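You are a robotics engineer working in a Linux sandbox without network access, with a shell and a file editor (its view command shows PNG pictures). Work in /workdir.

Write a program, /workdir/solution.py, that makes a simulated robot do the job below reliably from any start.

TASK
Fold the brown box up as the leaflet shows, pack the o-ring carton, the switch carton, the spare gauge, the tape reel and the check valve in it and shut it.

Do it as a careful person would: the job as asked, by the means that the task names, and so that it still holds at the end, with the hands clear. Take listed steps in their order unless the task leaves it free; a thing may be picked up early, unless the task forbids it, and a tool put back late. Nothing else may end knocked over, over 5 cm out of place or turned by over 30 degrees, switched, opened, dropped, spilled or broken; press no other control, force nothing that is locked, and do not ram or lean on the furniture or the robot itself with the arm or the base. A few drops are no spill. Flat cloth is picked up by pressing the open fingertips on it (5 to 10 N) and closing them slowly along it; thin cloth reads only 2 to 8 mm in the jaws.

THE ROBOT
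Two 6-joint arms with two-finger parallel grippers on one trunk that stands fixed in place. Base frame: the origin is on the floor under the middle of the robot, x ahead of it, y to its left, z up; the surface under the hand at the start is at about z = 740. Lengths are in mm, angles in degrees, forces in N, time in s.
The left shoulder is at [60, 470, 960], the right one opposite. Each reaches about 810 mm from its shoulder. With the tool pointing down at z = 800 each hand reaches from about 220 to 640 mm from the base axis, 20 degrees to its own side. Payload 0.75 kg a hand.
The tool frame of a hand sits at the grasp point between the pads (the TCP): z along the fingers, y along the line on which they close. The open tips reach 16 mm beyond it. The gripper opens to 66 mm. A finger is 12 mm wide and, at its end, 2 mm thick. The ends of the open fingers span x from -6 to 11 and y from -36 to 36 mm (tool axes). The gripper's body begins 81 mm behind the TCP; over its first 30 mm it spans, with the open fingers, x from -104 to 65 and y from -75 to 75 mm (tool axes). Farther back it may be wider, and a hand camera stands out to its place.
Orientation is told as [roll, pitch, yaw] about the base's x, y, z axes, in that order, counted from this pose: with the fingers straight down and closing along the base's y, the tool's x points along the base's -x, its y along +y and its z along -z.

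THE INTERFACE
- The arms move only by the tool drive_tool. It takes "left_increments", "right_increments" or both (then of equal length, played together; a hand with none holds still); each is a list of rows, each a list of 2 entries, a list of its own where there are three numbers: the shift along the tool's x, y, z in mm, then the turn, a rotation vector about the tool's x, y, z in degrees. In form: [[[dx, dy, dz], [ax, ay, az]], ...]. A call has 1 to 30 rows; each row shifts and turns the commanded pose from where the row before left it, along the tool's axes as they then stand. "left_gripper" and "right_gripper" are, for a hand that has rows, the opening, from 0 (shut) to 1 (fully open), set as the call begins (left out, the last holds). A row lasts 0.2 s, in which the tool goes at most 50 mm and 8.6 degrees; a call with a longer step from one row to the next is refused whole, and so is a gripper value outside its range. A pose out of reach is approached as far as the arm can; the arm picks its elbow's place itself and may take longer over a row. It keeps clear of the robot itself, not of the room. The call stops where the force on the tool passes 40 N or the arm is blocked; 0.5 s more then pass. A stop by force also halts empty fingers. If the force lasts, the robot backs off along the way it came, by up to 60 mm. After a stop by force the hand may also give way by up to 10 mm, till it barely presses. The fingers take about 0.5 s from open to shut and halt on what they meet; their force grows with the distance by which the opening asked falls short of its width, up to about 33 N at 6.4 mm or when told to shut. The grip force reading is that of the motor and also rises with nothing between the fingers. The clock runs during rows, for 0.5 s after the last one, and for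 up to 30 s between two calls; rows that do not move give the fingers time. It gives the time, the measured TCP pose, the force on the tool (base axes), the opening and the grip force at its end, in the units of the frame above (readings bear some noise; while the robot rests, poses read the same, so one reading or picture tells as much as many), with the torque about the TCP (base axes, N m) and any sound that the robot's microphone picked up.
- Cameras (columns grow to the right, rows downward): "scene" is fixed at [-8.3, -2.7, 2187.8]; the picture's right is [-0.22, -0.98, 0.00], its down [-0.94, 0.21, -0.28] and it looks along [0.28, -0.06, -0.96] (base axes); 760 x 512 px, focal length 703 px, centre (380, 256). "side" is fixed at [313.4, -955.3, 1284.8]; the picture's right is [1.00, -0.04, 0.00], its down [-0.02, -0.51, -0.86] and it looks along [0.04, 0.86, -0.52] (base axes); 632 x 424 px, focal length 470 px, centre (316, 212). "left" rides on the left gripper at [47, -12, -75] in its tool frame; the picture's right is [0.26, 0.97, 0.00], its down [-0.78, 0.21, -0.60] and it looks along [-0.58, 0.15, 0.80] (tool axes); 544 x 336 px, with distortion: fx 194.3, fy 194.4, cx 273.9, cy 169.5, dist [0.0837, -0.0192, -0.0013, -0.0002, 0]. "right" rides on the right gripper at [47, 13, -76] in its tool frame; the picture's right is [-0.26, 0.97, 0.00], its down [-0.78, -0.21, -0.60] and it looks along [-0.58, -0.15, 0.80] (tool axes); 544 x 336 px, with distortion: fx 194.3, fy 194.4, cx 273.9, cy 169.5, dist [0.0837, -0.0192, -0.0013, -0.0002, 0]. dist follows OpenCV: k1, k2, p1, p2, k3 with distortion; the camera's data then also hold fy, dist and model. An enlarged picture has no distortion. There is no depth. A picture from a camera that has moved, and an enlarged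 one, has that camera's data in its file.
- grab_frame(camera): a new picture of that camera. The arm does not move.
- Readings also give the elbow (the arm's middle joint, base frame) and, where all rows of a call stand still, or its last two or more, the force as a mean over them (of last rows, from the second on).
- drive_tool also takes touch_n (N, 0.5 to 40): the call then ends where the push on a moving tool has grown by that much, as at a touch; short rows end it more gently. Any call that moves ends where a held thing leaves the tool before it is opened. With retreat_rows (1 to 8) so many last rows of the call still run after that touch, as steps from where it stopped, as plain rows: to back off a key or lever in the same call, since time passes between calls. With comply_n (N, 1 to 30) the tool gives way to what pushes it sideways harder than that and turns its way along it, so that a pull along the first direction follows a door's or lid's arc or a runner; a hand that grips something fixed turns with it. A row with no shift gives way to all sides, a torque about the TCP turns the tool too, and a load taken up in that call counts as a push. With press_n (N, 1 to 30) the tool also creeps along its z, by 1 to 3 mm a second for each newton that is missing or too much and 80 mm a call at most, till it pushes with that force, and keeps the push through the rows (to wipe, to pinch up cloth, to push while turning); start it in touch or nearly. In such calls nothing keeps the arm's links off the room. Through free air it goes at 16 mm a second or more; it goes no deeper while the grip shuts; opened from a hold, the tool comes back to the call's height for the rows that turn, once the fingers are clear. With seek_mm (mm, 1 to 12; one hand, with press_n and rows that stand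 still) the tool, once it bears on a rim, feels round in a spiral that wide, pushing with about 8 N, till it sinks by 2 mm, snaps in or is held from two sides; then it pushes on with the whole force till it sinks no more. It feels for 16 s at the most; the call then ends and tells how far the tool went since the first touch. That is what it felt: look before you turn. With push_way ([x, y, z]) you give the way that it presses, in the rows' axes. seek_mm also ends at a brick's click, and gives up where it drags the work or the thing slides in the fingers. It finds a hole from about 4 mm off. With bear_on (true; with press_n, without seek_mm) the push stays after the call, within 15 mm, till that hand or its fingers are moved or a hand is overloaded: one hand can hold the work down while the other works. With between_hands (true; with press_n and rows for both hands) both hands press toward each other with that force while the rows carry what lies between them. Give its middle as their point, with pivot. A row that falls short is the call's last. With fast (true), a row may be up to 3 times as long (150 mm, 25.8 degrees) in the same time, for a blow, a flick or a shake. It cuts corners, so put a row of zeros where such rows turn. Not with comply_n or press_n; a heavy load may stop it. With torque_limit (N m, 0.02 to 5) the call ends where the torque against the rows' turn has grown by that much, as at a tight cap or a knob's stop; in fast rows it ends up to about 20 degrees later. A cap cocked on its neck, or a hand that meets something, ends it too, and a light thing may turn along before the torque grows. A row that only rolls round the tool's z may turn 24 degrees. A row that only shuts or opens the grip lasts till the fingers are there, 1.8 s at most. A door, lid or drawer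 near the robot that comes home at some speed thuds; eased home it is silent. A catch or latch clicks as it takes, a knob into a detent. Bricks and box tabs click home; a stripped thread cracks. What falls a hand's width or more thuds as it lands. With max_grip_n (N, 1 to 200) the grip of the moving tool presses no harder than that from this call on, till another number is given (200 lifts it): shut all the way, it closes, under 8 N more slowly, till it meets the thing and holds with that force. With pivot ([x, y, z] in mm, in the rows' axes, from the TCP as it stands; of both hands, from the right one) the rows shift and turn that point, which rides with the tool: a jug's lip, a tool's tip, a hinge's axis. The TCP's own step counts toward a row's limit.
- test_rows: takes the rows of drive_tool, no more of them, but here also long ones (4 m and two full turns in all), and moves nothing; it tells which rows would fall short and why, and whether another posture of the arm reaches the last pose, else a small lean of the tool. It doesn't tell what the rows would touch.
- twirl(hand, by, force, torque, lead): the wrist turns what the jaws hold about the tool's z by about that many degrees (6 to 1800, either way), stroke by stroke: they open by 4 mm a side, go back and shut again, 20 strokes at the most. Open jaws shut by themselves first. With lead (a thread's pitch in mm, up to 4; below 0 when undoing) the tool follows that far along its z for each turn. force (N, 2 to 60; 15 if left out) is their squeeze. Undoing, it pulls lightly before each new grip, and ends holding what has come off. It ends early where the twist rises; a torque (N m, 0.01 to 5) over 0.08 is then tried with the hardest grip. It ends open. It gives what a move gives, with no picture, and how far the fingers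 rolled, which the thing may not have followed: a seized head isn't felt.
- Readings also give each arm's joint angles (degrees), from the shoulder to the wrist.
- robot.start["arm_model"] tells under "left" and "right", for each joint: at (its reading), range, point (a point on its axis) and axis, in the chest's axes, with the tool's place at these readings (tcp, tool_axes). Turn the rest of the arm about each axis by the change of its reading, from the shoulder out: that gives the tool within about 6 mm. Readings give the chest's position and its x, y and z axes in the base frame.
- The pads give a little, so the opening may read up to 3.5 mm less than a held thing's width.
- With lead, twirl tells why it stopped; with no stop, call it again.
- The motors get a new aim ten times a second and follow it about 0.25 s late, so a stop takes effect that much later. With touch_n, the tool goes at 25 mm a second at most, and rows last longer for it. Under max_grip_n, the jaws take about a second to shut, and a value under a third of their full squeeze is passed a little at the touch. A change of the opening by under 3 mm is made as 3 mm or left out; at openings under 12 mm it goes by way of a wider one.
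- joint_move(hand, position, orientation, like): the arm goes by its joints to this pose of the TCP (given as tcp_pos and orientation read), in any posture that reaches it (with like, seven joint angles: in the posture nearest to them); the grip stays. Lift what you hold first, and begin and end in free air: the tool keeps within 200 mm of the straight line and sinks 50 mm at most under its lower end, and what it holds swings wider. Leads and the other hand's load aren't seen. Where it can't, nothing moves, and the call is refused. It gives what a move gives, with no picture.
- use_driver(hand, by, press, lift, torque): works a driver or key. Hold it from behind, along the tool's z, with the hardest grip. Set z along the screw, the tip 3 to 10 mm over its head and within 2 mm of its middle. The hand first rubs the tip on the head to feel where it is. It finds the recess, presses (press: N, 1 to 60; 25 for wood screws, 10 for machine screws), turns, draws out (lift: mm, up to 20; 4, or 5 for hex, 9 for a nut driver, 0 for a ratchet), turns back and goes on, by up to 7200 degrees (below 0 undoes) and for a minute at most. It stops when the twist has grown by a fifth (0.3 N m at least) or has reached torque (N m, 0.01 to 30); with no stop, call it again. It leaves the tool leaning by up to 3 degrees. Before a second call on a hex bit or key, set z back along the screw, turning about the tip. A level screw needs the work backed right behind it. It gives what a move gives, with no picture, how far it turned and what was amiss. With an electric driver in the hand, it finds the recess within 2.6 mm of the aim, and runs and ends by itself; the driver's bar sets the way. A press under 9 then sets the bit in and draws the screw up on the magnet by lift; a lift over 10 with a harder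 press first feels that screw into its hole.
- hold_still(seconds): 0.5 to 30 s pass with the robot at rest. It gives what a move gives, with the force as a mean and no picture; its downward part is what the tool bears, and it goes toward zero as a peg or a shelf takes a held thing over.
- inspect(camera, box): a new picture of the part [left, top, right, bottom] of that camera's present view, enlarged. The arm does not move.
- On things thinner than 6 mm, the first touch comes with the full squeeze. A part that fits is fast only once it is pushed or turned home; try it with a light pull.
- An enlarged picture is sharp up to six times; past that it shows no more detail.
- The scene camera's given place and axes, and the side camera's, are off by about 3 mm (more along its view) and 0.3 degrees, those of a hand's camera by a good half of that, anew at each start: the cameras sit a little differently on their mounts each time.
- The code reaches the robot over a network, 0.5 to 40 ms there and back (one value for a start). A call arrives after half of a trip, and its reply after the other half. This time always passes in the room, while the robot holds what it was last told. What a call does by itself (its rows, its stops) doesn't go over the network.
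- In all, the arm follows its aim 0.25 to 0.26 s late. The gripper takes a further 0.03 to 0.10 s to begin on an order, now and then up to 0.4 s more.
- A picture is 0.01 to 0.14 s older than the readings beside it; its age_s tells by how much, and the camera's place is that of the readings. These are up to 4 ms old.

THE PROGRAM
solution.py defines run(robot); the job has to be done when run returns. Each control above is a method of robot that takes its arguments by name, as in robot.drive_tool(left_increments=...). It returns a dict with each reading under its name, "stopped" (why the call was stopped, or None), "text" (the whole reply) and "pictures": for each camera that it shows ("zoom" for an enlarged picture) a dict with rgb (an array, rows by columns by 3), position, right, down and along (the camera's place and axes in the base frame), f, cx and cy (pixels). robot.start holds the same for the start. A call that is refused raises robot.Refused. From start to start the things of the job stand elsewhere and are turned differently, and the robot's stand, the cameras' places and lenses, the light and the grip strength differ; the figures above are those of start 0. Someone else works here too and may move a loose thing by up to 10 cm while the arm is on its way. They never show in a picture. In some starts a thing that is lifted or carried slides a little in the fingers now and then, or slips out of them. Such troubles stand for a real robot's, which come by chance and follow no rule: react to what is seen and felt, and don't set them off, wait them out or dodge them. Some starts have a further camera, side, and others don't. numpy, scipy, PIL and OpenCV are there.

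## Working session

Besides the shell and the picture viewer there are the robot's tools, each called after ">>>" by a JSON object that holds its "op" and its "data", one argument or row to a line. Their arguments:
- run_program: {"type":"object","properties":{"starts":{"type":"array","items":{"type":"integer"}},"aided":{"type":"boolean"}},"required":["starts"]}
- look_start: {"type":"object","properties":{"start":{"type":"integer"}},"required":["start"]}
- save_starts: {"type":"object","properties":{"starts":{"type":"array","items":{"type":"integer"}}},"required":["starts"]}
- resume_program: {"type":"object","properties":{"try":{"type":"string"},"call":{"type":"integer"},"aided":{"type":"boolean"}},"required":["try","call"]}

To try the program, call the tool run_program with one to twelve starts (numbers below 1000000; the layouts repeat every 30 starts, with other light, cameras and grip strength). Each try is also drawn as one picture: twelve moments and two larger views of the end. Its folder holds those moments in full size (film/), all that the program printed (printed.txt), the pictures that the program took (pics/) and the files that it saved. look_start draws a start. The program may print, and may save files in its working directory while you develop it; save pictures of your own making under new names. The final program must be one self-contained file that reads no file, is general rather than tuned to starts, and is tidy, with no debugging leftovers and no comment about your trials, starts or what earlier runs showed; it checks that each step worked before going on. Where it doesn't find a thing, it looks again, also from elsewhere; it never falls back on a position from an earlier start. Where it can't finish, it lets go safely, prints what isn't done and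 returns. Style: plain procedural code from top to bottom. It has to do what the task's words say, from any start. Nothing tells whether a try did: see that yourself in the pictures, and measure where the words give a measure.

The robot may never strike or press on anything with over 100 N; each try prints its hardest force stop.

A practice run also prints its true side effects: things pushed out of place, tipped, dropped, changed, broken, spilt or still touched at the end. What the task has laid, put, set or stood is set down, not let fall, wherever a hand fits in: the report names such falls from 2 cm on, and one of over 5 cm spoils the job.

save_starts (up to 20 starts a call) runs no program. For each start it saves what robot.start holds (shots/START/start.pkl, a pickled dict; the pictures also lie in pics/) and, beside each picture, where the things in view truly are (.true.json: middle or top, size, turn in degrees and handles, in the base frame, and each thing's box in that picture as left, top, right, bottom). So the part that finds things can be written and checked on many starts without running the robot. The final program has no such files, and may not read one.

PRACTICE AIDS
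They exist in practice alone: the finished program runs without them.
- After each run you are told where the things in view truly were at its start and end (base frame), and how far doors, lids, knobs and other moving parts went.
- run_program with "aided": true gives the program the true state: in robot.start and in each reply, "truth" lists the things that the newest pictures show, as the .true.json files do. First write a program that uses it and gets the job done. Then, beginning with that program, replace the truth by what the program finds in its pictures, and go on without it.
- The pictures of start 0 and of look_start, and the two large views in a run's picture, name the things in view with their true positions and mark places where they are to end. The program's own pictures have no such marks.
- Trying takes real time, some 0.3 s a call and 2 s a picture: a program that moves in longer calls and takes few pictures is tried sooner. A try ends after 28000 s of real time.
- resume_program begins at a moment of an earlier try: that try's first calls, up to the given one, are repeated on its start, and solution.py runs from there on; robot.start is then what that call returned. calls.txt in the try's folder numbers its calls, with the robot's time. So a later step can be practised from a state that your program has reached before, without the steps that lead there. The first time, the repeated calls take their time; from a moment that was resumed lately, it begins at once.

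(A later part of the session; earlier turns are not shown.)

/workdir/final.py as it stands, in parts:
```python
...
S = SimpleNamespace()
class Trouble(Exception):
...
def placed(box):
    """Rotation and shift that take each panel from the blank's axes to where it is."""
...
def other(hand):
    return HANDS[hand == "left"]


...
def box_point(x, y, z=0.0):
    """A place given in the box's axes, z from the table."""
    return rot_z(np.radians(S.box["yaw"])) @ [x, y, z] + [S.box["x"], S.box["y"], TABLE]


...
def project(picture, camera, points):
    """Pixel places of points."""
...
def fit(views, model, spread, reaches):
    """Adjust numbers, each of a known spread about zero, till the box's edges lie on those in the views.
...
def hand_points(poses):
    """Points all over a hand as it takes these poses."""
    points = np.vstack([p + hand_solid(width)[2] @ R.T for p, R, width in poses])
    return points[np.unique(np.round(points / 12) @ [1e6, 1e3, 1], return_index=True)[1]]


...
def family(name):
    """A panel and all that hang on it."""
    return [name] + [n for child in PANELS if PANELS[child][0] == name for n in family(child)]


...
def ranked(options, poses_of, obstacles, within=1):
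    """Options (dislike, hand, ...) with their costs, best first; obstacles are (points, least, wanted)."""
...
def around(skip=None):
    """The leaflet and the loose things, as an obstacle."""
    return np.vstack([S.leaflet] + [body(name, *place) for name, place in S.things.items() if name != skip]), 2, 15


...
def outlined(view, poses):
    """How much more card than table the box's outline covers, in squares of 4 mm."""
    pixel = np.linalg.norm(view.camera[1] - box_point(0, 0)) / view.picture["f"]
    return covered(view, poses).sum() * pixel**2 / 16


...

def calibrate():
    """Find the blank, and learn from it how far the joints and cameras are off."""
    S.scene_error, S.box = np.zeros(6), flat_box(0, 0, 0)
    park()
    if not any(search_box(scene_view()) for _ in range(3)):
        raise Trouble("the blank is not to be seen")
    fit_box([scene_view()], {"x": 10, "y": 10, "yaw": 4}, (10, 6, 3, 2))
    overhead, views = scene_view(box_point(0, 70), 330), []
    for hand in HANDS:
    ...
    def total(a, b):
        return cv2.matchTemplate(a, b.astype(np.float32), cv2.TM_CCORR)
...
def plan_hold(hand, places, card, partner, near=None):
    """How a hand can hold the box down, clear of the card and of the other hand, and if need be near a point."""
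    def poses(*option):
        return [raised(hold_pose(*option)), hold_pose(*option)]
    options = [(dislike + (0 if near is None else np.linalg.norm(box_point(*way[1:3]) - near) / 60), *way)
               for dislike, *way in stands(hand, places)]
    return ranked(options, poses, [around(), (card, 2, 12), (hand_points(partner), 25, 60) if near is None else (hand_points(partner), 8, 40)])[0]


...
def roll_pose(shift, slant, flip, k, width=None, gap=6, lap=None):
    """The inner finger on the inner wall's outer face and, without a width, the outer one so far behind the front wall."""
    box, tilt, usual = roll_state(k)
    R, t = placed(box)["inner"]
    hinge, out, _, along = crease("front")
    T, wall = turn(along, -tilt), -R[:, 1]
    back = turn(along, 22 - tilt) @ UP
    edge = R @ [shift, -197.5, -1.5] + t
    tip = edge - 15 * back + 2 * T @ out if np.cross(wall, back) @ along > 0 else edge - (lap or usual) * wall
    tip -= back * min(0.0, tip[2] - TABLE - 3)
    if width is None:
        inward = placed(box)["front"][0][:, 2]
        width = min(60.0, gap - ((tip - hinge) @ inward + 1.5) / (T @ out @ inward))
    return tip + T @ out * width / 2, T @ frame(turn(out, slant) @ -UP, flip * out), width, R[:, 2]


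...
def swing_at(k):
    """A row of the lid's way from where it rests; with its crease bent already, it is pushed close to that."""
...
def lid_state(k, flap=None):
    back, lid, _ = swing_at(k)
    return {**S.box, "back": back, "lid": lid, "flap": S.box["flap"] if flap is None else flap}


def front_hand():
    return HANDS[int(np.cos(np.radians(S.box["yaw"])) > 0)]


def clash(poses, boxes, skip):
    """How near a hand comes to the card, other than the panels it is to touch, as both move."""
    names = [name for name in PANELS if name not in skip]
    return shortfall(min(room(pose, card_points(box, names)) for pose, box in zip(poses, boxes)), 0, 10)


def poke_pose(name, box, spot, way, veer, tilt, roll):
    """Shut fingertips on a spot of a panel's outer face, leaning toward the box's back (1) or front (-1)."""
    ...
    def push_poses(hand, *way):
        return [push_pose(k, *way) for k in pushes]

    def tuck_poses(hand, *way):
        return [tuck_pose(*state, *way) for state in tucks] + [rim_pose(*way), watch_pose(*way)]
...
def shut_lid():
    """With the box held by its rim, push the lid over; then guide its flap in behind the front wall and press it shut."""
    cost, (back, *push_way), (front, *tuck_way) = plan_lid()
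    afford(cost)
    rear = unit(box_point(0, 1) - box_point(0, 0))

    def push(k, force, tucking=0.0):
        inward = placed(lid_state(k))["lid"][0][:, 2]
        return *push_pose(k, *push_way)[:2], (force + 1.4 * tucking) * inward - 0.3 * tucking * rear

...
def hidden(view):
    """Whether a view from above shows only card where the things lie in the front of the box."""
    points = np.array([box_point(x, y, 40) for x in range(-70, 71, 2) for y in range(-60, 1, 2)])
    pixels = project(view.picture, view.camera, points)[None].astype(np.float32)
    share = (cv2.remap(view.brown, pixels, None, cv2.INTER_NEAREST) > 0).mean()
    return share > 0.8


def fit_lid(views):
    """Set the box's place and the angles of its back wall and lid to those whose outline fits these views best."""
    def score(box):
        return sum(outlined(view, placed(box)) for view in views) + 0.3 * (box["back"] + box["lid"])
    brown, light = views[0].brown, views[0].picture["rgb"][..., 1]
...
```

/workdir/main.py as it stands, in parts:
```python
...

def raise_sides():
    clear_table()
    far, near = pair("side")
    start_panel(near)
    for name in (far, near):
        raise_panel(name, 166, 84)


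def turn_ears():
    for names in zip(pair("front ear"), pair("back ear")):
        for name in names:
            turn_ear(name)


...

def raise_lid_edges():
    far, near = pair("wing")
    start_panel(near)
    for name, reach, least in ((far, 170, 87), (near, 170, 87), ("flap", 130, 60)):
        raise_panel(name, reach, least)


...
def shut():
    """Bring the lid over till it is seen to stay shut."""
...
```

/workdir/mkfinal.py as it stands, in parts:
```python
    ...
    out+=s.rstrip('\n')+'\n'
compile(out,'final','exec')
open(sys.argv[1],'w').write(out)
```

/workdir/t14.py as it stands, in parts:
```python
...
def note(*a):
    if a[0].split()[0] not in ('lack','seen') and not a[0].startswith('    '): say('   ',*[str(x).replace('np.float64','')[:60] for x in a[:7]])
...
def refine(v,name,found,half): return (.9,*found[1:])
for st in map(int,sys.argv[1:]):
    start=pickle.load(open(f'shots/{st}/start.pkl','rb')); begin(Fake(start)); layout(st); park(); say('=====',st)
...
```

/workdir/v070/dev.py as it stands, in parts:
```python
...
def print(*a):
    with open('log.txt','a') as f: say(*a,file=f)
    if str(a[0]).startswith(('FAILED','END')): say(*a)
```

```bash
cd /workdir; sed -n '/^# ---- Looking at/,/^def look_over/p' final.py; sed -n '/^# ---- Finding the things/,/^# ---- Folding/p' final.py
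```

```text
# ---- Looking at the box ----

def opening(hand):
    return S.reply[hand + "_gripper_width"]


def note_mounts(start):
    """Each hand camera's pose in its tool's axes."""
    S.mount, S.slip = {}, {hand: np.zeros(3) for hand in HANDS}
    for hand in HANDS:
        (p, R), (axes, eye) = forward(hand, read_joints(hand))[:2], camera_of(start["pictures"][hand])
        S.mount[hand] = (R.T @ axes, R.T @ (eye - p))


def hand_view(hand):
    """A view from a hand's camera, with the joint angles at which it was taken."""
    reply = S.robot.grab_frame(camera=hand)
    picture = reply["pictures"][hand]
    axes, eye = camera_of(picture)
    R = Rotation.from_matrix(axes @ S.mount[hand][0].T).as_matrix()
    p = eye - R @ S.mount[hand][1]
    q = inverse(hand, p, R)[0]
    hulls = hand_hulls(*true_pose(hand, q), opening(hand))[:2] + arm_hulls(other(hand))
    view = view_of(picture, hand_camera(hand, q + S.offset[hand]), hulls)
    view.hand, view.q = hand, q
    return view


def hand_camera(hand, q):
    p, R = forward(hand, q)[:2]
    return R @ S.mount[hand][0], p + R @ (S.mount[hand][1] + S.slip[hand])


def scene_view(centre=None, half=0.0):
    """A view from the overhead camera: all of it, or enlarged about a place."""
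    if centre is None:
        reply = S.robot.grab_frame(camera="scene")
        S.scene = picture = reply["pictures"]["scene"]
    else:
        corners = project(S.scene, shifted(camera_of(S.scene), S.scene_error),
                          centre + half * np.array([[1, 0, 0], [0, 1, 0], [-1, 0, 0], [0, -1, 0]]))
        middle, radius = corners.mean(0), np.linalg.norm(corners - corners.mean(0), axis=1).max()
        limit = np.array(S.scene["rgb"].shape[1::-1])
        box = np.concatenate([np.clip(middle - radius, 0, limit - 20), np.clip(middle + radius, 20, limit)])
        reply = S.robot.inspect(camera="scene", box=box.astype(int).tolist())
        picture = reply["pictures"]["zoom"]
    view = view_of(picture, shifted(camera_of(picture), S.scene_error), arm_hulls("left") + arm_hulls("right"))
    view.hand = None
    return view


def search_box(view):
    """Find the box, folded as it is known to be, anywhere on the table."""
    score, xs, ys = from_above(view, view.brown, TABLE, 4.0)
    score, best = np.pad(score, 100), (-np.inf,)
    for yaw in range(0, 360, 3):
        shape = np.zeros((201, 201), np.uint8)
        for name, (R, t) in placed({**S.box, "x": 0, "y": 0, "yaw": yaw}).items():
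            corners = np.array(PANELS[name][3]) @ R[:2, :2].T + t[:2]
            cv2.fillConvexPoly(shape, np.round(corners[:, ::-1] / 4 + 100).astype(np.int32), 1)
        pattern = 2.0 * shape - cv2.dilate(shape, np.ones((9, 9)))
        _, value, _, (column, row) = cv2.minMaxLoc(cv2.matchTemplate(score, pattern.astype(np.float32), cv2.TM_CCORR))
        best = max(best, (value / abs(pattern).sum(), xs[row], ys[column], yaw))
    S.box.update(x=best[1], y=best[2], yaw=best[3])
    return best[0] > 0.5


def correct(hand, change):
    """Take a hand's joints to be off by so much more."""
    arm = S.arm[hand]
    loaded = inverse(hand, *arm.goal[:2])[0] + change
    S.offset[hand] = S.offset[hand] + change
    arm.goal = (*forward(hand, loaded)[:2], arm.goal[2])


def fit_box(views, spreads, reaches):
    """Fit the named measures of the box to views, and with them the joints of the hands that took them."""
    names, before = list(spreads), dict(S.box)

    def model(numbers):
        box = {**before, **{name: before[name] + change for name, change in zip(names, numbers)}}
        return box, [hand_camera(view.hand, view.q + S.offset[view.hand] + slack) if view.hand else shifted(view.camera, slack)
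                     for view, slack in zip(views, numbers[len(names):].reshape(-1, 6))]
    slack = [[0.15, 0.3, 0.3, 0.6, 0.6, 0.6] if view.hand else [0.01, 0.01, 0.01, 0.2, 0.2, 0.2] for view in views]
    numbers, doubt, agree = fit(views, model, [*spreads.values(), *np.ravel(slack)], reaches)
    S.box = model(numbers)[0]
    for view, slack in zip(views, numbers[len(names):].reshape(-1, 6)):
        if view.hand:
            correct(view.hand, slack)
    return agree


def covered(view, poses):
    """The pixels of a view that the box's outline covers: 1 for each that is brown, -1 for bare table."""
    shape = np.zeros(view.brown.shape, np.uint8)
    for name, (R, t) in poses.items():
        corners = np.array(PANELS[name][3], float) @ R[:, :2].T + t
        if ((corners - view.camera[1]) @ view.camera[0][:, 2]).min() > 15:
            cv2.fillConvexPoly(shape, np.round(project(view.picture, view.camera, corners) * 8).astype(np.int32), 1, shift=3)
    return view.brown[shape > 0]


def outlined(view, poses):
    """How much more card than table the box's outline covers, in squares of 4 mm."""
    pixel = np.linalg.norm(view.camera[1] - box_point(0, 0)) / view.picture["f"]
    return covered(view, poses).sum() * pixel**2 / 16


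def in_place(view):
    """Whether a view shows card, not bare table, where the box should be."""
    inside = covered(view, placed(S.box))
    return (inside < 0).sum() < 0.12 * len(inside)


def flutes(view, poses, name):
    """How many mm of a panel's outer edge show the corrugation's light and dark pattern where they should."""
    if name[:-1] not in FLUTED:
        return 0.0
    (x, y0, y1), (R, t) = FLUTED[name[:-1]], poses[name]
    grid = np.stack(np.meshgrid(x if name[-1] == "+" else -x, np.arange(y0, y1, 0.5), (-0.8, 0, 0.8)), -1)[:, 0]
    pixels = project(view.picture, view.camera, grid.reshape(-1, 3) @ R.T + t).reshape(-1, 3, 2).astype(np.float32)
    shade = np.log(cv2.remap(view.picture["rgb"][..., 0], pixels, None, cv2.INTER_LINEAR, borderMode=cv2.BORDER_REPLICATE) + 10.0)
    ripple = np.median(abs(shade - cv2.blur(shade, (1, 15))), 0).mean()
    return (y1 - y0) * max(0.0, ripple - 0.03) / 0.1


FLUTED = {"side": (154.4, -80, 80), "front ear": (152.6, -122, -88), "back ear": (152.6, 88, 122), "wing": (141.5, 198, 276)}


def scan(views, name, low, high):
    """Set a fold to the angle at which its outline, edges and corrugation fit best."""
    def score(view, poses):
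        edges = sum(len(found[1]) for found in find_edges(view, view.camera, poses, 2, family(name)))
        return edges + outlined(view, poses) + 3 * flutes(view, poses, name)
    angles = np.arange(low, high + 1, 2.0)
    scores = [sum(score(view, placed({**S.box, name: angle})) for view in views) - 0.1 * abs(angle - S.box[name]) for angle in angles]
    S.box[name] = angles[np.argmax(np.convolve(np.pad(scores, 1, "edge"), [1, 2, 1], "valid"))]


def overhead(names, least):
    """An enlarged view from above of these panels."""
    poses = placed(S.box)
    points = np.vstack([GRIDS[name] @ poses[name][0].T + poses[name][1] for name in names])
    middle = (points.min(0) + points.max(0)) / 2
    return scene_view(middle, max(least, np.linalg.norm(points - middle, axis=1).max() + 10))


def locate():
    """Fit the box's place to a view from above: how well it fits, the box and the view."""
    view = overhead(PANELS, 200)
    agree = fit_box([view], {"x": 10, "y": 10, "yaw": 4}, (24, 16, 10, 6, 3))
    cover = covered(view, placed(S.box)).mean()
    return cover + min(sum(agree.values()), 150) / 500, dict(S.box), view


def look_over(*changed):
# ---- Finding the things ----

# Each thing: length, width and height, and how it looks from above (colour, then a rectangle or a disc).
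CLOTH, CARD, WHITE, PRINT = (74, 100, 98), (85, 70, 38), (195, 198, 163), (142, 146, 115)
THINGS = {
    "tape reel": ((52, 52, 17), [((46, 81, 124), 0, 0, 26), (WHITE, 0, 0, 19), ((45, 50, 37), 0, 0, 6.5)]),
    "o-ring carton": ((60, 40, 20), [((140, 45, 29), -30, -20, 30, 20), (WHITE, -27, 1, 27, 17),
                                     (PRINT, -24, 5, 24, 13), ((167, 110, 85), -22, -12, 22, -5)]),
    "spare gauge": ((42, 42, 22), [((130, 115, 50), 18, -5, 35, 5), ((35, 40, 32), 0, 0, 21), ((182, 187, 158), 0, 0, 19)]),
    "switch carton": ((65, 30, 20), [((37, 110, 45), -32.5, -15, 32.5, 15), (WHITE, -29.5, 0, 29.5, 12.5),
                                     (PRINT, -26, 3, 26, 9), ((103, 148, 92), -9, -9, 9, -4)]),
    "check valve": ((68, 24, 20), [((50, 80, 105), -34, -7, 34, 7), ((112, 122, 94), -31, -7.5, 31, 7.5),
                                   ((127, 136, 104), -20, -12, 20, 12), (WHITE, -15, -7, 15, 7), (PRINT, -13, -3, 13, 3)]),
}


def hues(rgb):
    """Lightness and two colour differences, on which the light's strength and cast are only offsets."""
    red, green, blue = cv2.split(np.log(rgb.astype(np.float32) + 20))
    return cv2.merge([0.3 * (red + green + blue), 1.5 * (red - green), 0.75 * (red + green) - 1.5 * blue])


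def is_cloth(rgb):
    red, green, blue = cv2.split(rgb.astype(np.float32))
    return (blue > 1.12 * red) & (green > 1.1 * red) & (blue > 0.8 * green) & (blue < 1.25 * green) & (blue > 35)


def from_above(view, image, z, step, middle=(500, 0), half=(400, 700)):
    """An image of a view laid out on a level plane; also the x and y of its rows and columns."""
    xs, ys = (np.arange(m - h, m + h, step) for m, h in zip(middle, half))
    grid = np.stack([*np.meshgrid(xs, ys, indexing="ij"), np.full((len(xs), len(ys)), z)], -1)
    pixels = project(view.picture, view.camera, grid.reshape(-1, 3)).reshape(len(xs), len(ys), 2)
    return cv2.remap(image, pixels.astype(np.float32), None, cv2.INTER_LINEAR), xs, ys


def outside(shape, points):
    """How far points lie outside a rectangle or a disc."""
    if len(shape) == 3:
        return np.linalg.norm(points - shape[:2], axis=-1) - shape[2]
    return np.maximum(shape[:2] - points, points - shape[2:]).max(-1)


def body(name, x, y, yaw):
    """Points all through a thing that lies at this place."""
    grid = np.mgrid[-36:37:4, -28:29:4].reshape(2, -1).T.astype(float)
    grid = grid[np.min([outside(shape, grid) for _, *shape in THINGS[name][1]], 0) <= 1.5]
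    points = np.vstack([np.insert(grid, 2, z, 1) for z in (8, THINGS[name][0][2] + 2)])
    return points @ rot_z(np.radians(yaw)).T + [x, y, TABLE]


def painted(name, yaw, step, ground):
    """A thing as it looks from above, and the weight of each pixel of that."""
    n = int(44 / step)
    grid = np.mgrid[-n:n + 1, -n:n + 1].transpose(1, 2, 0) * step @ rot_z(np.radians(yaw))[:2, :2]
    image, nearest = np.zeros((2 * n + 1, 2 * n + 1, 3)) + ground, np.inf
    for colour, *shape in THINGS[name][1]:
        image += np.clip(0.5 - outside(shape, grid) / (1.5 * step), 0, 1)[..., None] * (colour - image)
        nearest = np.minimum(nearest, outside(shape, grid))
    return hues(image), np.interp(nearest, (0, 1, 6, 7), (1, 0.5, 0.5, 0))


def likeness(image, pattern, weight):
    """How like a pattern an image is at each place, 1 at the most."""
    def total(a, b):
        return cv2.matchTemplate(a, b.astype(np.float32), cv2.TM_CCORR)
    weight = weight / weight.sum()
    mean = (pattern * weight[..., None]).sum((0, 1))
    means = np.dstack([total(plane, weight) for plane in cv2.split(image)])
    spread, wanted = total((image * image).sum(2), weight) - (means * means).sum(2), (((pattern - mean) ** 2).sum(2) * weight).sum()
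    return (total(image, (pattern - mean) * weight[..., None]) / np.sqrt(wanted * np.maximum(spread, 0.3 * wanted))
            - (means - mean) ** 2 @ [0.2, 0.6, 0.6])


def match(view, name, middle, half, step, yaws, allowed=None):
    """The place and turn at which a thing best fits a view, on the table or on the card: (likeness, x, y, yaw)."""
    rgb, n, best = view.picture["rgb"], int(44 / step), (-1.0, 0, 0, 0)
    cloth = rgb[is_cloth(rgb)]
    for floor, ground in ((0, CLOTH), (3, CARD)):
        image, xs, ys = from_above(view, rgb, TABLE + floor + THINGS[name][0][2], step, middle, np.add(half, 44))
        image = hues(image * (CLOTH / np.median(cloth, 0) if len(cloth) > 500 else 1.0))
        places = np.meshgrid(xs[n:-n], ys[n:-n], indexing="ij")
        free = (floor_at(places) == floor) & (allowed(*places) if allowed else True)
        for yaw in ([0] if name == "tape reel" else yaws) if free.any() else []:
            _, value, _, (column, row) = cv2.minMaxLoc(likeness(image, *painted(name, yaw, step, ground)) * free)
            best = max(best, (value, xs[row + n], ys[column + n], yaw))
    return best


def floor_at(place):
    """How thick the card is under a place, or under many."""
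    points = np.column_stack([np.ravel(place[0]), np.ravel(place[1]), np.zeros(np.size(place[0]))])
    on = [within(name, (points + TABLE * UP - t) @ R) for name, (R, t) in placed(S.box).items() if R[2, 2] > 0.99 and t[2] < TABLE + 30]
    return 3.0 * np.any(on, 0).reshape(np.shape(place[0]))


def patches(mask, share):
    """The convex hull of those patches of a mask that have at least this share of the largest one's area."""
    _, labels, stats, _ = cv2.connectedComponentsWithStats(mask)
    kept = np.isin(labels, 1 + np.flatnonzero(stats[1:, 4] >= share * stats[1:, 4].max())).astype(np.uint8)
    return cv2.fillConvexPoly(np.zeros_like(kept), cv2.convexHull(cv2.findNonZero(kept)), 1)


def survey(view):
    """Note the table's top, and the leaflet that leans back on it."""
    rgb, xs, ys = from_above(view, view.picture["rgb"], TABLE, 5.0, (560, 0), (440, 800))
    rgb, square = cv2.medianBlur(rgb, 3), np.ones((5, 5))
    cloth = cv2.morphologyEx(is_cloth(rgb).astype(np.uint8), cv2.MORPH_OPEN, square)
    top, (column, row, width, depth) = np.zeros_like(cloth), cv2.boundingRect(patches(cloth, 0.005))
    top[row:row + depth, column:column + width] = 1
    paper = cv2.dilate(top, np.ones((81, 1))) & (rgb.min(2) > 1.15 * np.median(rgb[cloth > 0][:, 2]))
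    sheet = patches(cv2.morphologyEx(paper, cv2.MORPH_CLOSE, square), 1.0)
    rows, columns = (index[::7] for index in np.nonzero(sheet))
    height = 0.75 * (xs[rows] - xs[sheet.argmax(0)[columns]])
    points, eye = np.column_stack([xs[rows], ys[columns], np.full(len(rows), TABLE)]), view.camera[1]
    S.leaflet = (points + (eye - points) * (height / (eye[2] - TABLE))[:, None])[height < 200]
    S.table = SimpleNamespace(xs=xs, ys=ys, front=xs[row], edge=5.0 * cv2.distanceTransform(top & ~sheet, cv2.DIST_L2, 5))


def inland(x, y):
    """How far places are from the table's edges and the leaflet."""
    t = S.table
    return t.edge[np.clip(np.searchsorted(t.xs, x), 0, len(t.xs) - 1), np.clip(np.searchsorted(t.ys, y), 0, len(t.ys) - 1)]


def refine(view, name, found, half):
    """A closer fit of a thing near where it was found."""
    rough = match(view, name, found[1:3], (half, half), 1.5, range(0, 360, 10))
    return match(view, name, rough[1:3], (3, 3), 0.75, rough[3] + np.arange(-8, 9, 2))


def search(view, name):
    """The likeliest place of a thing on the table, apart from where the others are."""
    def allowed(x, y):
        return np.all([np.hypot(x - a, y - b) > 22 for n, (a, b, _) in S.things.items() if n != name] + [inland(x, y) > 0], 0)
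    return match(view, name, (500, 0), (400, 700), 2.5, range(0, 360, 15), allowed)


def find_things():
    """See from above where the things are now; for one that does not show, look with the hands' cameras too."""
    park()
    view, known, S.things = scene_view(), S.things, {}
    for name, place in known.items():
        found = match(view, name, place[:2], (6, 6), 1.5, place[2] + np.arange(-10, 11, 5))
        if found[0] > 0.62:
            S.things[name] = place
    for name in [name for name in THINGS if name not in S.things]:
        found = search(view, name)
        found = refine(scene_view(np.array([*found[1:3], TABLE + 20]), 110), name, found, 20)
        if found[0] > 0.6:
            S.things[name] = found[1:]
    for hand, x, y in [(hand, x, -SENSE[hand] * y) for hand in HANDS for x, y in ((330, 470), (480, 400), (400, 120))]:
        if len(S.things) < len(THINGS):
            drive({hand: swing(hand, (np.array([x, y, 930.0]), lean(SENSE[hand] * 20, 20, 180)))}, {hand: 66}, wait=4)
            view = hand_view(hand)
            for name in [name for name in THINGS if name not in S.things]:
                found = refine(view, name, search(view, name), 10)
                if found[0] > 0.68:
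                    S.things[name] = found[1:]
            park()


# ---- Folding ----
```

```bash
cd /workdir; python3 - <<'E'
def sub(f,a,b):
    s=open(f).read(); assert s.count(a)==1,(f,a,s.count(a)); open(f,'w').write(s.replace(a,b))
sub('see.py','numbers, doubt, agree = fit(views, model, [*spreads','numbers, _, agree = fit(views, model, [*spreads')
sub('lid.py','''    share = (cv2.remap(view.brown, pixels, None, cv2.INTER_NEAREST) > 0).mean()
    note("   hidden %.2f" % share)
    return share > 0.8''','''    return (cv2.remap(view.brown, pixels, None, cv2.INTER_NEAREST) > 0).mean() > 0.8''')
sub('lid.py','"""With the box held by its rim, push the lid over; then guide its flap in behind the front wall and press it shut."""','"""With the box held by its rim, push the lid over, guide its flap in behind the front wall and press it shut."""')
sub('ops.py','"""The inner finger on the inner wall\'s outer face and, without a width, the outer one so far behind the front wall."""','"""The inner finger on the inner wall and, without a width, the outer one so far behind the front wall."""')
sub('ops.py','''    return ranked(options, poses, [around(), (card, 2, 12), (hand_points(partner), 25, 60) if near is None else (hand_points(partner), 8, 40)])[0]''','''    margins = (25, 60) if near is None else (8, 40)
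    return ranked(options, poses, [around(), (card, 2, 12), (hand_points(partner), *margins)])[0]''')
sub('main.py','def raise_sides():\n','def raise_sides():\n    """Stand both side walls up."""\n')
sub('main.py','def turn_ears():\n','def turn_ears():\n    """Turn the four ears of the side walls in."""\n')
sub('main.py','def raise_lid_edges():\n','def raise_lid_edges():\n    """Stand the lid\'s wings up and crease its flap."""\n')
s=open('mkfinal.py').read()
s=s.replace("compile(out,'final','exec')","""import ast,io,tokenize
LIMIT=120
def wrap_once(text,skip):
    lines=text.split('\\n'); stack=[]; cands={}
    toks=list(tokenize.generate_tokens(io.StringIO(text).readline)); fdepth=0
    for t,nxt in zip(toks,toks[1:]):
        name=tokenize.tok_name[t.type]
        fdepth+=(name=='FSTRING_START')-(name=='FSTRING_END')
        if t.type==tokenize.OP and t.string in '([{': stack.append(t.end[1])
        elif t.type==tokenize.OP and t.string in ')]}': stack.pop()
        if stack and not fdepth and nxt.start[0]==t.end[0] and nxt.start[1]>t.end[1]:
            kind={'for':0,'if':.2,'else':.3,'and':.4,'or':.4,'+':.6,'-':.6}.get(nxt.string) if t.string!=',' else .1
            if kind is not None: cands.setdefault(t.end[0]-1,[]).append((len(stack)+kind,t.end[1],nxt.start[1],stack[-1]))
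    for i,l in enumerate(lines):
        if len(l)>LIMIT and l not in skip:
            ok=[(rank+(2 if ind+len(l)-b>LIMIT else 0),-a,a,b,ind) for rank,a,b,ind in cands.get(i,[]) if a<=LIMIT and ind<b-8]
            if not ok: skip.add(l); continue
            *_,a,b,ind=min(ok); lines[i:i+1]=[l[:a],' '*ind+l[b:]]
            return '\\n'.join(lines)
before,skip=ast.dump(ast.parse(out)),set()
while (new:=wrap_once(out,skip)): out=new
assert ast.dump(ast.parse(out))==before
for l in skip: print('LONG',l)
""")
open('mkfinal.py','w').write(s)
E
cp final.py final_prev.py; python3 mkfinal.py final.py; wc -l final.py; diff final_prev.py final.py | grep '^>' | cut -c3- | head -130; python3 -m pyflakes final.py 2>&1 | head
```

```text
2099 final.py
        cost += sum(shortfall(min(room(pose, points) for pose in poses), least, wanted)
                    for points, least, wanted in obstacles)
        return box, [hand_camera(view.hand, view.q + S.offset[view.hand] + slack)
                     if view.hand else shifted(view.camera, slack)
    numbers, _, agree = fit(views, model, [*spreads.values(), *np.ravel(slack)], reaches)
            cv2.fillConvexPoly(shape, np.round(project(view.picture, view.camera, corners) * 8).astype(np.int32), 1,
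                               shift=3)
    shade = np.log(cv2.remap(view.picture["rgb"][..., 0], pixels, None, cv2.INTER_LINEAR,
                             borderMode=cv2.BORDER_REPLICATE) + 10.0)
FLUTED = {"side": (154.4, -80, 80), "front ear": (152.6, -122, -88), "back ear": (152.6, 88, 122),
          "wing": (141.5, 198, 276)}
    scores = [sum(score(view, placed({**S.box, name: angle})) for view in views) - 0.1 * abs(angle - S.box[name])
              for angle in angles]
        slip = least_squares(lambda d: np.r_[((project(picture, (axes, eye + d), points)
                                               - pixels) * normal).sum(1)[good], d / 8],
        for x, y, z, facing, azimuth, tilt in ((330, 280, 880, -50, 0, 0), (480, 210, 850, -115, -45, 15),
                                               (440, 60, 860, -90, -10, 25),
                                               (310, 70, 850, -15, -90, 20), (330, 150, 890, -45, 135, 15),
                                               (380, 200, 830, -75, -100, 25)):
    "spare gauge": ((42, 42, 22),
                    [((130, 115, 50), 18, -5, 35, 5), ((35, 40, 32), 0, 0, 21), ((182, 187, 158), 0, 0, 19)]),
                                   ((127, 136, 104), -20, -12, 20, 12), (WHITE, -15, -7, 15, 7),
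                                   (PRINT, -13, -3, 13, 3)]),
    spread, wanted = total((image * image).sum(2),
                           weight) - (means * means).sum(2), (((pattern - mean) ** 2).sum(2) * weight).sum()
    on = [within(name, (points + TABLE * UP - t) @ R)
          for name, (R, t) in placed(S.box).items() if R[2, 2] > 0.99 and t[2] < TABLE + 30]
    S.table = SimpleNamespace(xs=xs, ys=ys, front=xs[row],
                              edge=5.0 * cv2.distanceTransform(top & ~sheet, cv2.DIST_L2, 5))
    return t.edge[np.clip(np.searchsorted(t.xs, x), 0, len(t.xs) - 1),
                  np.clip(np.searchsorted(t.ys, y), 0, len(t.ys) - 1)]
        return np.all([np.hypot(x - a, y - b) > 22 for n, (a, b, _) in S.things.items() if n != name]
                      + [inland(x, y) > 0], 0)
        push = min(22 + max(0.0, 16 - force[2]),
                   push + min(6.0, 0.7 * ((34 if angle < 31 else 27) - np.linalg.norm(force))))
        move(hand, at(angle, width - angle / 12, push * (1 - 0.3 * (angle / 46) ** 3), 3), pace=8, wait=0,
             max_grip_n=14 if angle > 2 else 11)
        move(hand, raised(at(min(angle, 30), 66, 0), 8), raised(at(min(angle, 12), 66, 0), 14), grip=66, pace=10,
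             wait=0)
            if box_point(x, y)[0] > S.table.front + 12 for veer in (-40, -20, 0, 20, 40) for tilt in (15, 25, 35, 45)
            for roll in (-90, 0, 90)]
    margins = (25, 60) if near is None else (8, 40)
    return ranked(options, poses, [around(), (card, 2, 12), (hand_points(partner), *margins)])[0]
        return [(p + spot(k, hold[:2]) - spot(0, hold[:2]) + z * UP, R, 0)
                for k, z in ((0, 55), (0, 0), (0.5, 0), (1, 0))]
        options = [(dislike + (y == ys[0]) / 2, hand, x, y, *way)
                   for dislike, _, x, y, *way in stands(hand, [(0, y) for y in ys])]
    drive({hand: route(hand, [(p, None, -7 * UP), (p, None, REST), p + 8 * UP, p + 60 * UP], 12)
           for hand, p in ends.items()}, wait=0)
    marks = [0] + [(angle - first) / (last - first)
                   for angle in (60, 90, 110, 125, 140, 155) if first + 10 < angle < last - 5] + [1]
        return [raised(first), first] + [ear_pose(name, *way, angle, 11)
                                         for angle in np.linspace(max(S.box[name], -15), far, 9)]
    return plan_pair(options, poses, [around(), others_than(PANELS[name][0])],
                     [(x, y) for x in (-55, 0, 55) for y in (-55, 0, 55)], card)
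    return plan_pair(options, poses, [around(), others_than(PANELS[name][0])],
                     [(x, y) for x in (-55, 0, 55) for y in (-55, 0, 55)], card)
    for angle, gap in ((128, 16), (136, 11), (145, 7), (154, 4), (164, 2), (178, 0), (165, 0), (152, 0), (138, 0),
                       (120, 0), (85, 2)):
    return {**S.box,
            **{name: max(angle, S.box[name]) for name, angle in zip(("front", "rim", "inner"), angles)}}, tilt, lap
    """The inner finger on the inner wall and, without a width, the outer one so far behind the front wall."""
        path = [roll_pose(*way, k, width)[:3]
                for k, width in ((0, 0), (1, 0), (2, 40), (3, 40), (4, None), (5, None), (6, None))]
    return plan_pair(options, poses, [around(), others_than("front")], [(x, y) for x in (-40, 0, 40) for y in (30, 60)],
                     card)
    S.box.update(front=51.0, rim=54.0, inner=60.0,
                 **dict.fromkeys(("side+", "side-", "front ear+", "front ear-"), 90.0))
    twists = {"tape reel": range(0, 180, 15),
              "spare gauge": (-30, -15, 0, 15, 30)}.get(name, (0,) if exact else (-25, 0, 25))
            for flip in (0, 180) for tilt in (-40, -30, -20, -10, 0, 10, 20, 30, 40) for side in (-8, 0, 8)
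            for twist in twists]
                   + ((np.linalg.norm(away) - 400) / 200) ** 2
                   + np.hypot(*np.subtract((x, y), S.things[name][:2])) / 500)
SWING = np.array([(0, 0, 125), (42, 24, 120), (70, 29, 100), (90, 38, 62), (90, 58, 62), (90, 80, 62), (90, 92, 62)],
                 float)
    return poke_pose("lid", lid_state(k), (0, 139.6 + swing_at(k)[2]), -1, veer, tilt - np.interp(k, (4, 6), (0, 10)),
                     roll)
    push = ranked([((way[0] / 40) ** 2 + clash(push_poses(0, *way), map(lid_state, pushes), ["lid", "flap"]),
                    other(front_hand()), *way)
    tuck = ranked([((way[0] / 30) ** 2 + clash(tuck_poses(0, *way), [lid_state(*state) for state in tucks],
                                               ["flap", *family("front")]), front_hand(), *way)
               for shift in (-30, 0, 30) for slant in (-30, -15, 0, 15, 30) for lag in (0, 7, 14, 21, 28)
               for flip in (1, -1)]
    """With the box held by its rim, push the lid over, guide its flap in behind the front wall and press it shut."""
    move(front, (p, None, REST), p + 9 * UP, p + 12 * UP - 45 * rear, tuck(4, rest, 12)[0] - 25 * rear,
         tuck(4, rest, 12), pace=8)
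    return (cv2.remap(view.brown, pixels, None, cv2.INTER_NEAREST) > 0).mean() > 0.8
        S.box = max(({**S.box, **fold, **dict(zip("xy", box_point(0, y)))} for y in slides for fold in folds),
                    key=score)
        S.box = max(({**S.box, **dict(zip("xy", box_point(x, 0))), "yaw": S.box["yaw"] + spin} for x in sidesteps
                     for spin in range(-4, 5, 2)), key=score)
    """Stand both side walls up."""
    """Turn the four ears of the side walls in."""
    """Stand the lid's wings up and crease its flap."""
python3.13: No module named pyflakes
```

```bash
cd /workdir; python3 - <<'E'
def sub(f,a,b):
    s=open(f).read(); assert s.count(a)==1,(f,a,s.count(a)); open(f,'w').write(s.replace(a,b))
sub('find.py','spread, wanted = total((image * image).sum(2), weight) - (means * means).sum(2), (((pattern','spread = total((image * image).sum(2), weight) - (means * means).sum(2)\n    wanted = (((pattern')
sub('see.py','''        slip = least_squares(lambda d: np.r_[((project(picture, (axes, eye + d), points) - pixels) * normal).sum(1)[good], d / 8],
                             slip, loss="soft_l1", f_scale=0.5).x
''','''
        def misfit(shift):
            across = ((project(picture, (axes, eye + shift), points) - pixels) * normal).sum(1)
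            return np.r_[across[good], shift / 8]
        slip = least_squares(misfit, slip, loss="soft_l1", f_scale=0.5).x
''')
sub('see.py','''in ((330, 280, 880, -50, 0, 0), (480, 210, 850, -115, -45, 15), (440, 60, 860, -90, -10, 25),
                                               (310, 70, 850, -15, -90, 20), (330, 150, 890, -45, 135, 15), (380, 200, 830, -75, -100, 25)):''','in TOUR:')
sub('see.py','def calibrate():','''# From where the left hand looks at the blank: its place, the way its camera faces, and where to and how far it leans.
TOUR = ((330, 280, 880, -50, 0, 0), (480, 210, 850, -115, -45, 15), (440, 60, 860, -90, -10, 25),
        (310, 70, 850, -15, -90, 20), (330, 150, 890, -45, 135, 15), (380, 200, 830, -75, -100, 25))


def calibrate():''')
sub('ops.py','''    return {**S.box, **{name: max(angle, S.box[name]) for name, angle in zip(("front", "rim", "inner"), angles)}}, tilt, lap''','''    folds = {name: max(angle, S.box[name]) for name, angle in zip(("front", "rim", "inner"), angles)}
    return {**S.box, **folds}, tilt, lap''')
sub('pack.py','''    twists = {"tape reel": range(0, 180, 15), "spare gauge": (-30, -15, 0, 15, 30)}.get(name, (0,) if exact else (-25, 0, 25))''','''    rounded = {"tape reel": range(0, 180, 15), "spare gauge": (-30, -15, 0, 15, 30)}
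    twists = rounded.get(name, (0,) if exact else (-25, 0, 25))''')
sub('lid.py','''    push = ranked([((way[0] / 40) ** 2 + clash(push_poses(0, *way), map(lid_state, pushes), ["lid", "flap"]), other(front_hand()), *way)
                   for way in leans], push_poses, [around()])[0]
    tuck = ranked([((way[0] / 30) ** 2 + clash(tuck_poses(0, *way), [lid_state(*state) for state in tucks], ["flap", *family("front")]), front_hand(), *way)
                   for way in leans], tuck_poses, [around()])[0]
''','''    front, back = front_hand(), other(front_hand())
    boxes, touched = [lid_state(k) for k in pushes], ["lid", "flap"]
    options = [((way[0] / 40) ** 2 + clash(push_poses(back, *way), boxes, touched), back, *way) for way in leans]
    push = ranked(options, push_poses, [around()])[0]
    boxes, touched = [lid_state(*state) for state in tucks], ["flap", *family("front")]
    options = [((way[0] / 30) ** 2 + clash(tuck_poses(front, *way), boxes, touched), front, *way) for way in leans]
    tuck = ranked(options, tuck_poses, [around()])[0]
''')
sub('lid.py','''        S.box = max(({**S.box, **fold, **dict(zip("xy", box_point(0, y)))} for y in slides for fold in folds), key=score)
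        S.box = max(({**S.box, **dict(zip("xy", box_point(x, 0))), "yaw": S.box["yaw"] + spin} for x in sidesteps for spin in range(-4, 5, 2)), key=score)
''','''        S.box = max(({**moved(0, y, 0), **fold} for y in slides for fold in folds), key=score)
        S.box = max((moved(x, 0, spin) for x in sidesteps for spin in range(-4, 5, 2)), key=score)
''')
sub('lid.py','''    def score(box):
        return sum(outlined(view, placed(box))''','''    def moved(x, y, spin):
        return {**S.box, **dict(zip("xy", box_point(x, y))), "yaw": S.box["yaw"] + spin}

    def score(box):
        return sum(outlined(view, placed(box))''')
sub('lid.py','''SWING = np.array([(0, 0, 125), (42, 24, 120), (70, 29, 100), (90, 38, 62), (90, 58, 62)''','''SWING = np.array([(0, 0, 125), (42, 24, 120), (70, 29, 100), (90, 38, 62),
                  (90, 58, 62)''')
sub('lid.py','''    return poke_pose("lid", lid_state(k), (0, 139.6 + swing_at(k)[2]), -1, veer, tilt - np.interp(k, (4, 6), (0, 10)), roll)''','''    spot = (0, 139.6 + swing_at(k)[2])
    return poke_pose("lid", lid_state(k), spot, -1, veer, tilt - np.interp(k, (4, 6), (0, 10)), roll)''')
E
python3 mkfinal.py final.py; sh mkdev.sh; cat > chk.py <<'E'
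import symtable,builtins,sys,re
src=open('final.py').read(); top=symtable.symtable(src,'f','exec')
known={s.get_name() for s in top.get_symbols() if s.is_assigned() or s.is_imported() or s.is_namespace()}|set(dir(builtins))
def walk(t):
    for s in t.get_symbols():
        if s.is_global() and s.is_referenced() and s.get_name() not in known: print('UNDEFINED',t.get_name(),s.get_name())
    for c in t.get_children(): walk(c)
walk(top)
for s in top.get_symbols():
    if s.get_name() not in dir(builtins) and len(re.findall(r'\b%s\b'%s.get_name(),src))==1: print('UNUSED',s.get_name())
print(re.findall(r'truth|open\(|pickle|imwrite',src))
E
python3 chk.py; sed 's/^for st in map/import re\nexec(re.search(r"def roll_front.*?(?=\\ndef seat)",open("ops.py").read(),re.S)[0].replace("> 4.5","> -99"))\nfor st in map/' t14.py > t35.py; timeout 400 python3 t35.py 8 | grep -v "^    \(drag\|ear\|squeeze\|carry\|pinch\|bend\)" | tail -20; tail -3 log.txt
```

```text
UNUSED run
[]
1236 s: pinch flap
1270 s: bend flap
## creasing the lid's wings and flap 1321 cpu 15
1321 s: carry tape reel
1366 s: carry o-ring carton
1415 s: carry spare gauge
1455 s: carry switch carton
1500 s: carry check valve
1549 s: carry check valve
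## packing 1588 cpu 2
1588 s: shut_lid
    lid 0.06 [0, 50, 180] [0, 57, 0]
    lift 0.83 right [0, 0, 14, 1]
1683 s: look_at_lid
1706 s: shut_lid
    lid 0.0 [0, 50, 0] [0, 57, 0]
1773 s: look_at_lid
1796 s: press_lid
1809 s: look_at_lid
## shutting the lid 1830 cpu 2
tail: cannot open 'log.txt' for reading: No such file or directory
```

```bash
cd /workdir; python3 mkfinal.py solution.py; cmp solution.py final.py; mkdir -p v071; cp core.py box.py plan.py see.py find.py ops.py pack.py lid.py main.py solution.py v071/; head -30 solution.py
```

```text
"""Fold a die-cut card box with two arms, pack five things in it and shut it.

Lengths are in mm, angles in degrees and forces in N, all in the base frame unless said otherwise.
A pose is a place of the fingertips with the tool's axes; S holds what is known of the robot and the table.
"""
import re
from types import SimpleNamespace

import cv2
import numpy as np
from scipy.optimize import least_squares
from scipy.spatial import ConvexHull, cKDTree
from scipy.spatial.transform import Rotation

HANDS = ("left", "right")
SHOULDER = {"left": np.array([60.0, 470.0, 960.0]), "right": np.array([60.0, -470.0, 960.0])}
SENSE = {"left": -1.0, "right": 1.0}
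DOWN = np.diag([-1.0, 1.0, -1.0])
TIP = np.array([2.5, 0.0, 16.0])
UP = np.array([0.0, 0.0, 1.0])
STIFFNESS = np.array([43.0, 265.0, 227.0, 10.4, 37.0, 10.4])
TABLE = 740.0

S = SimpleNamespace()


class Trouble(Exception):
    """A step that cannot be finished."""
```

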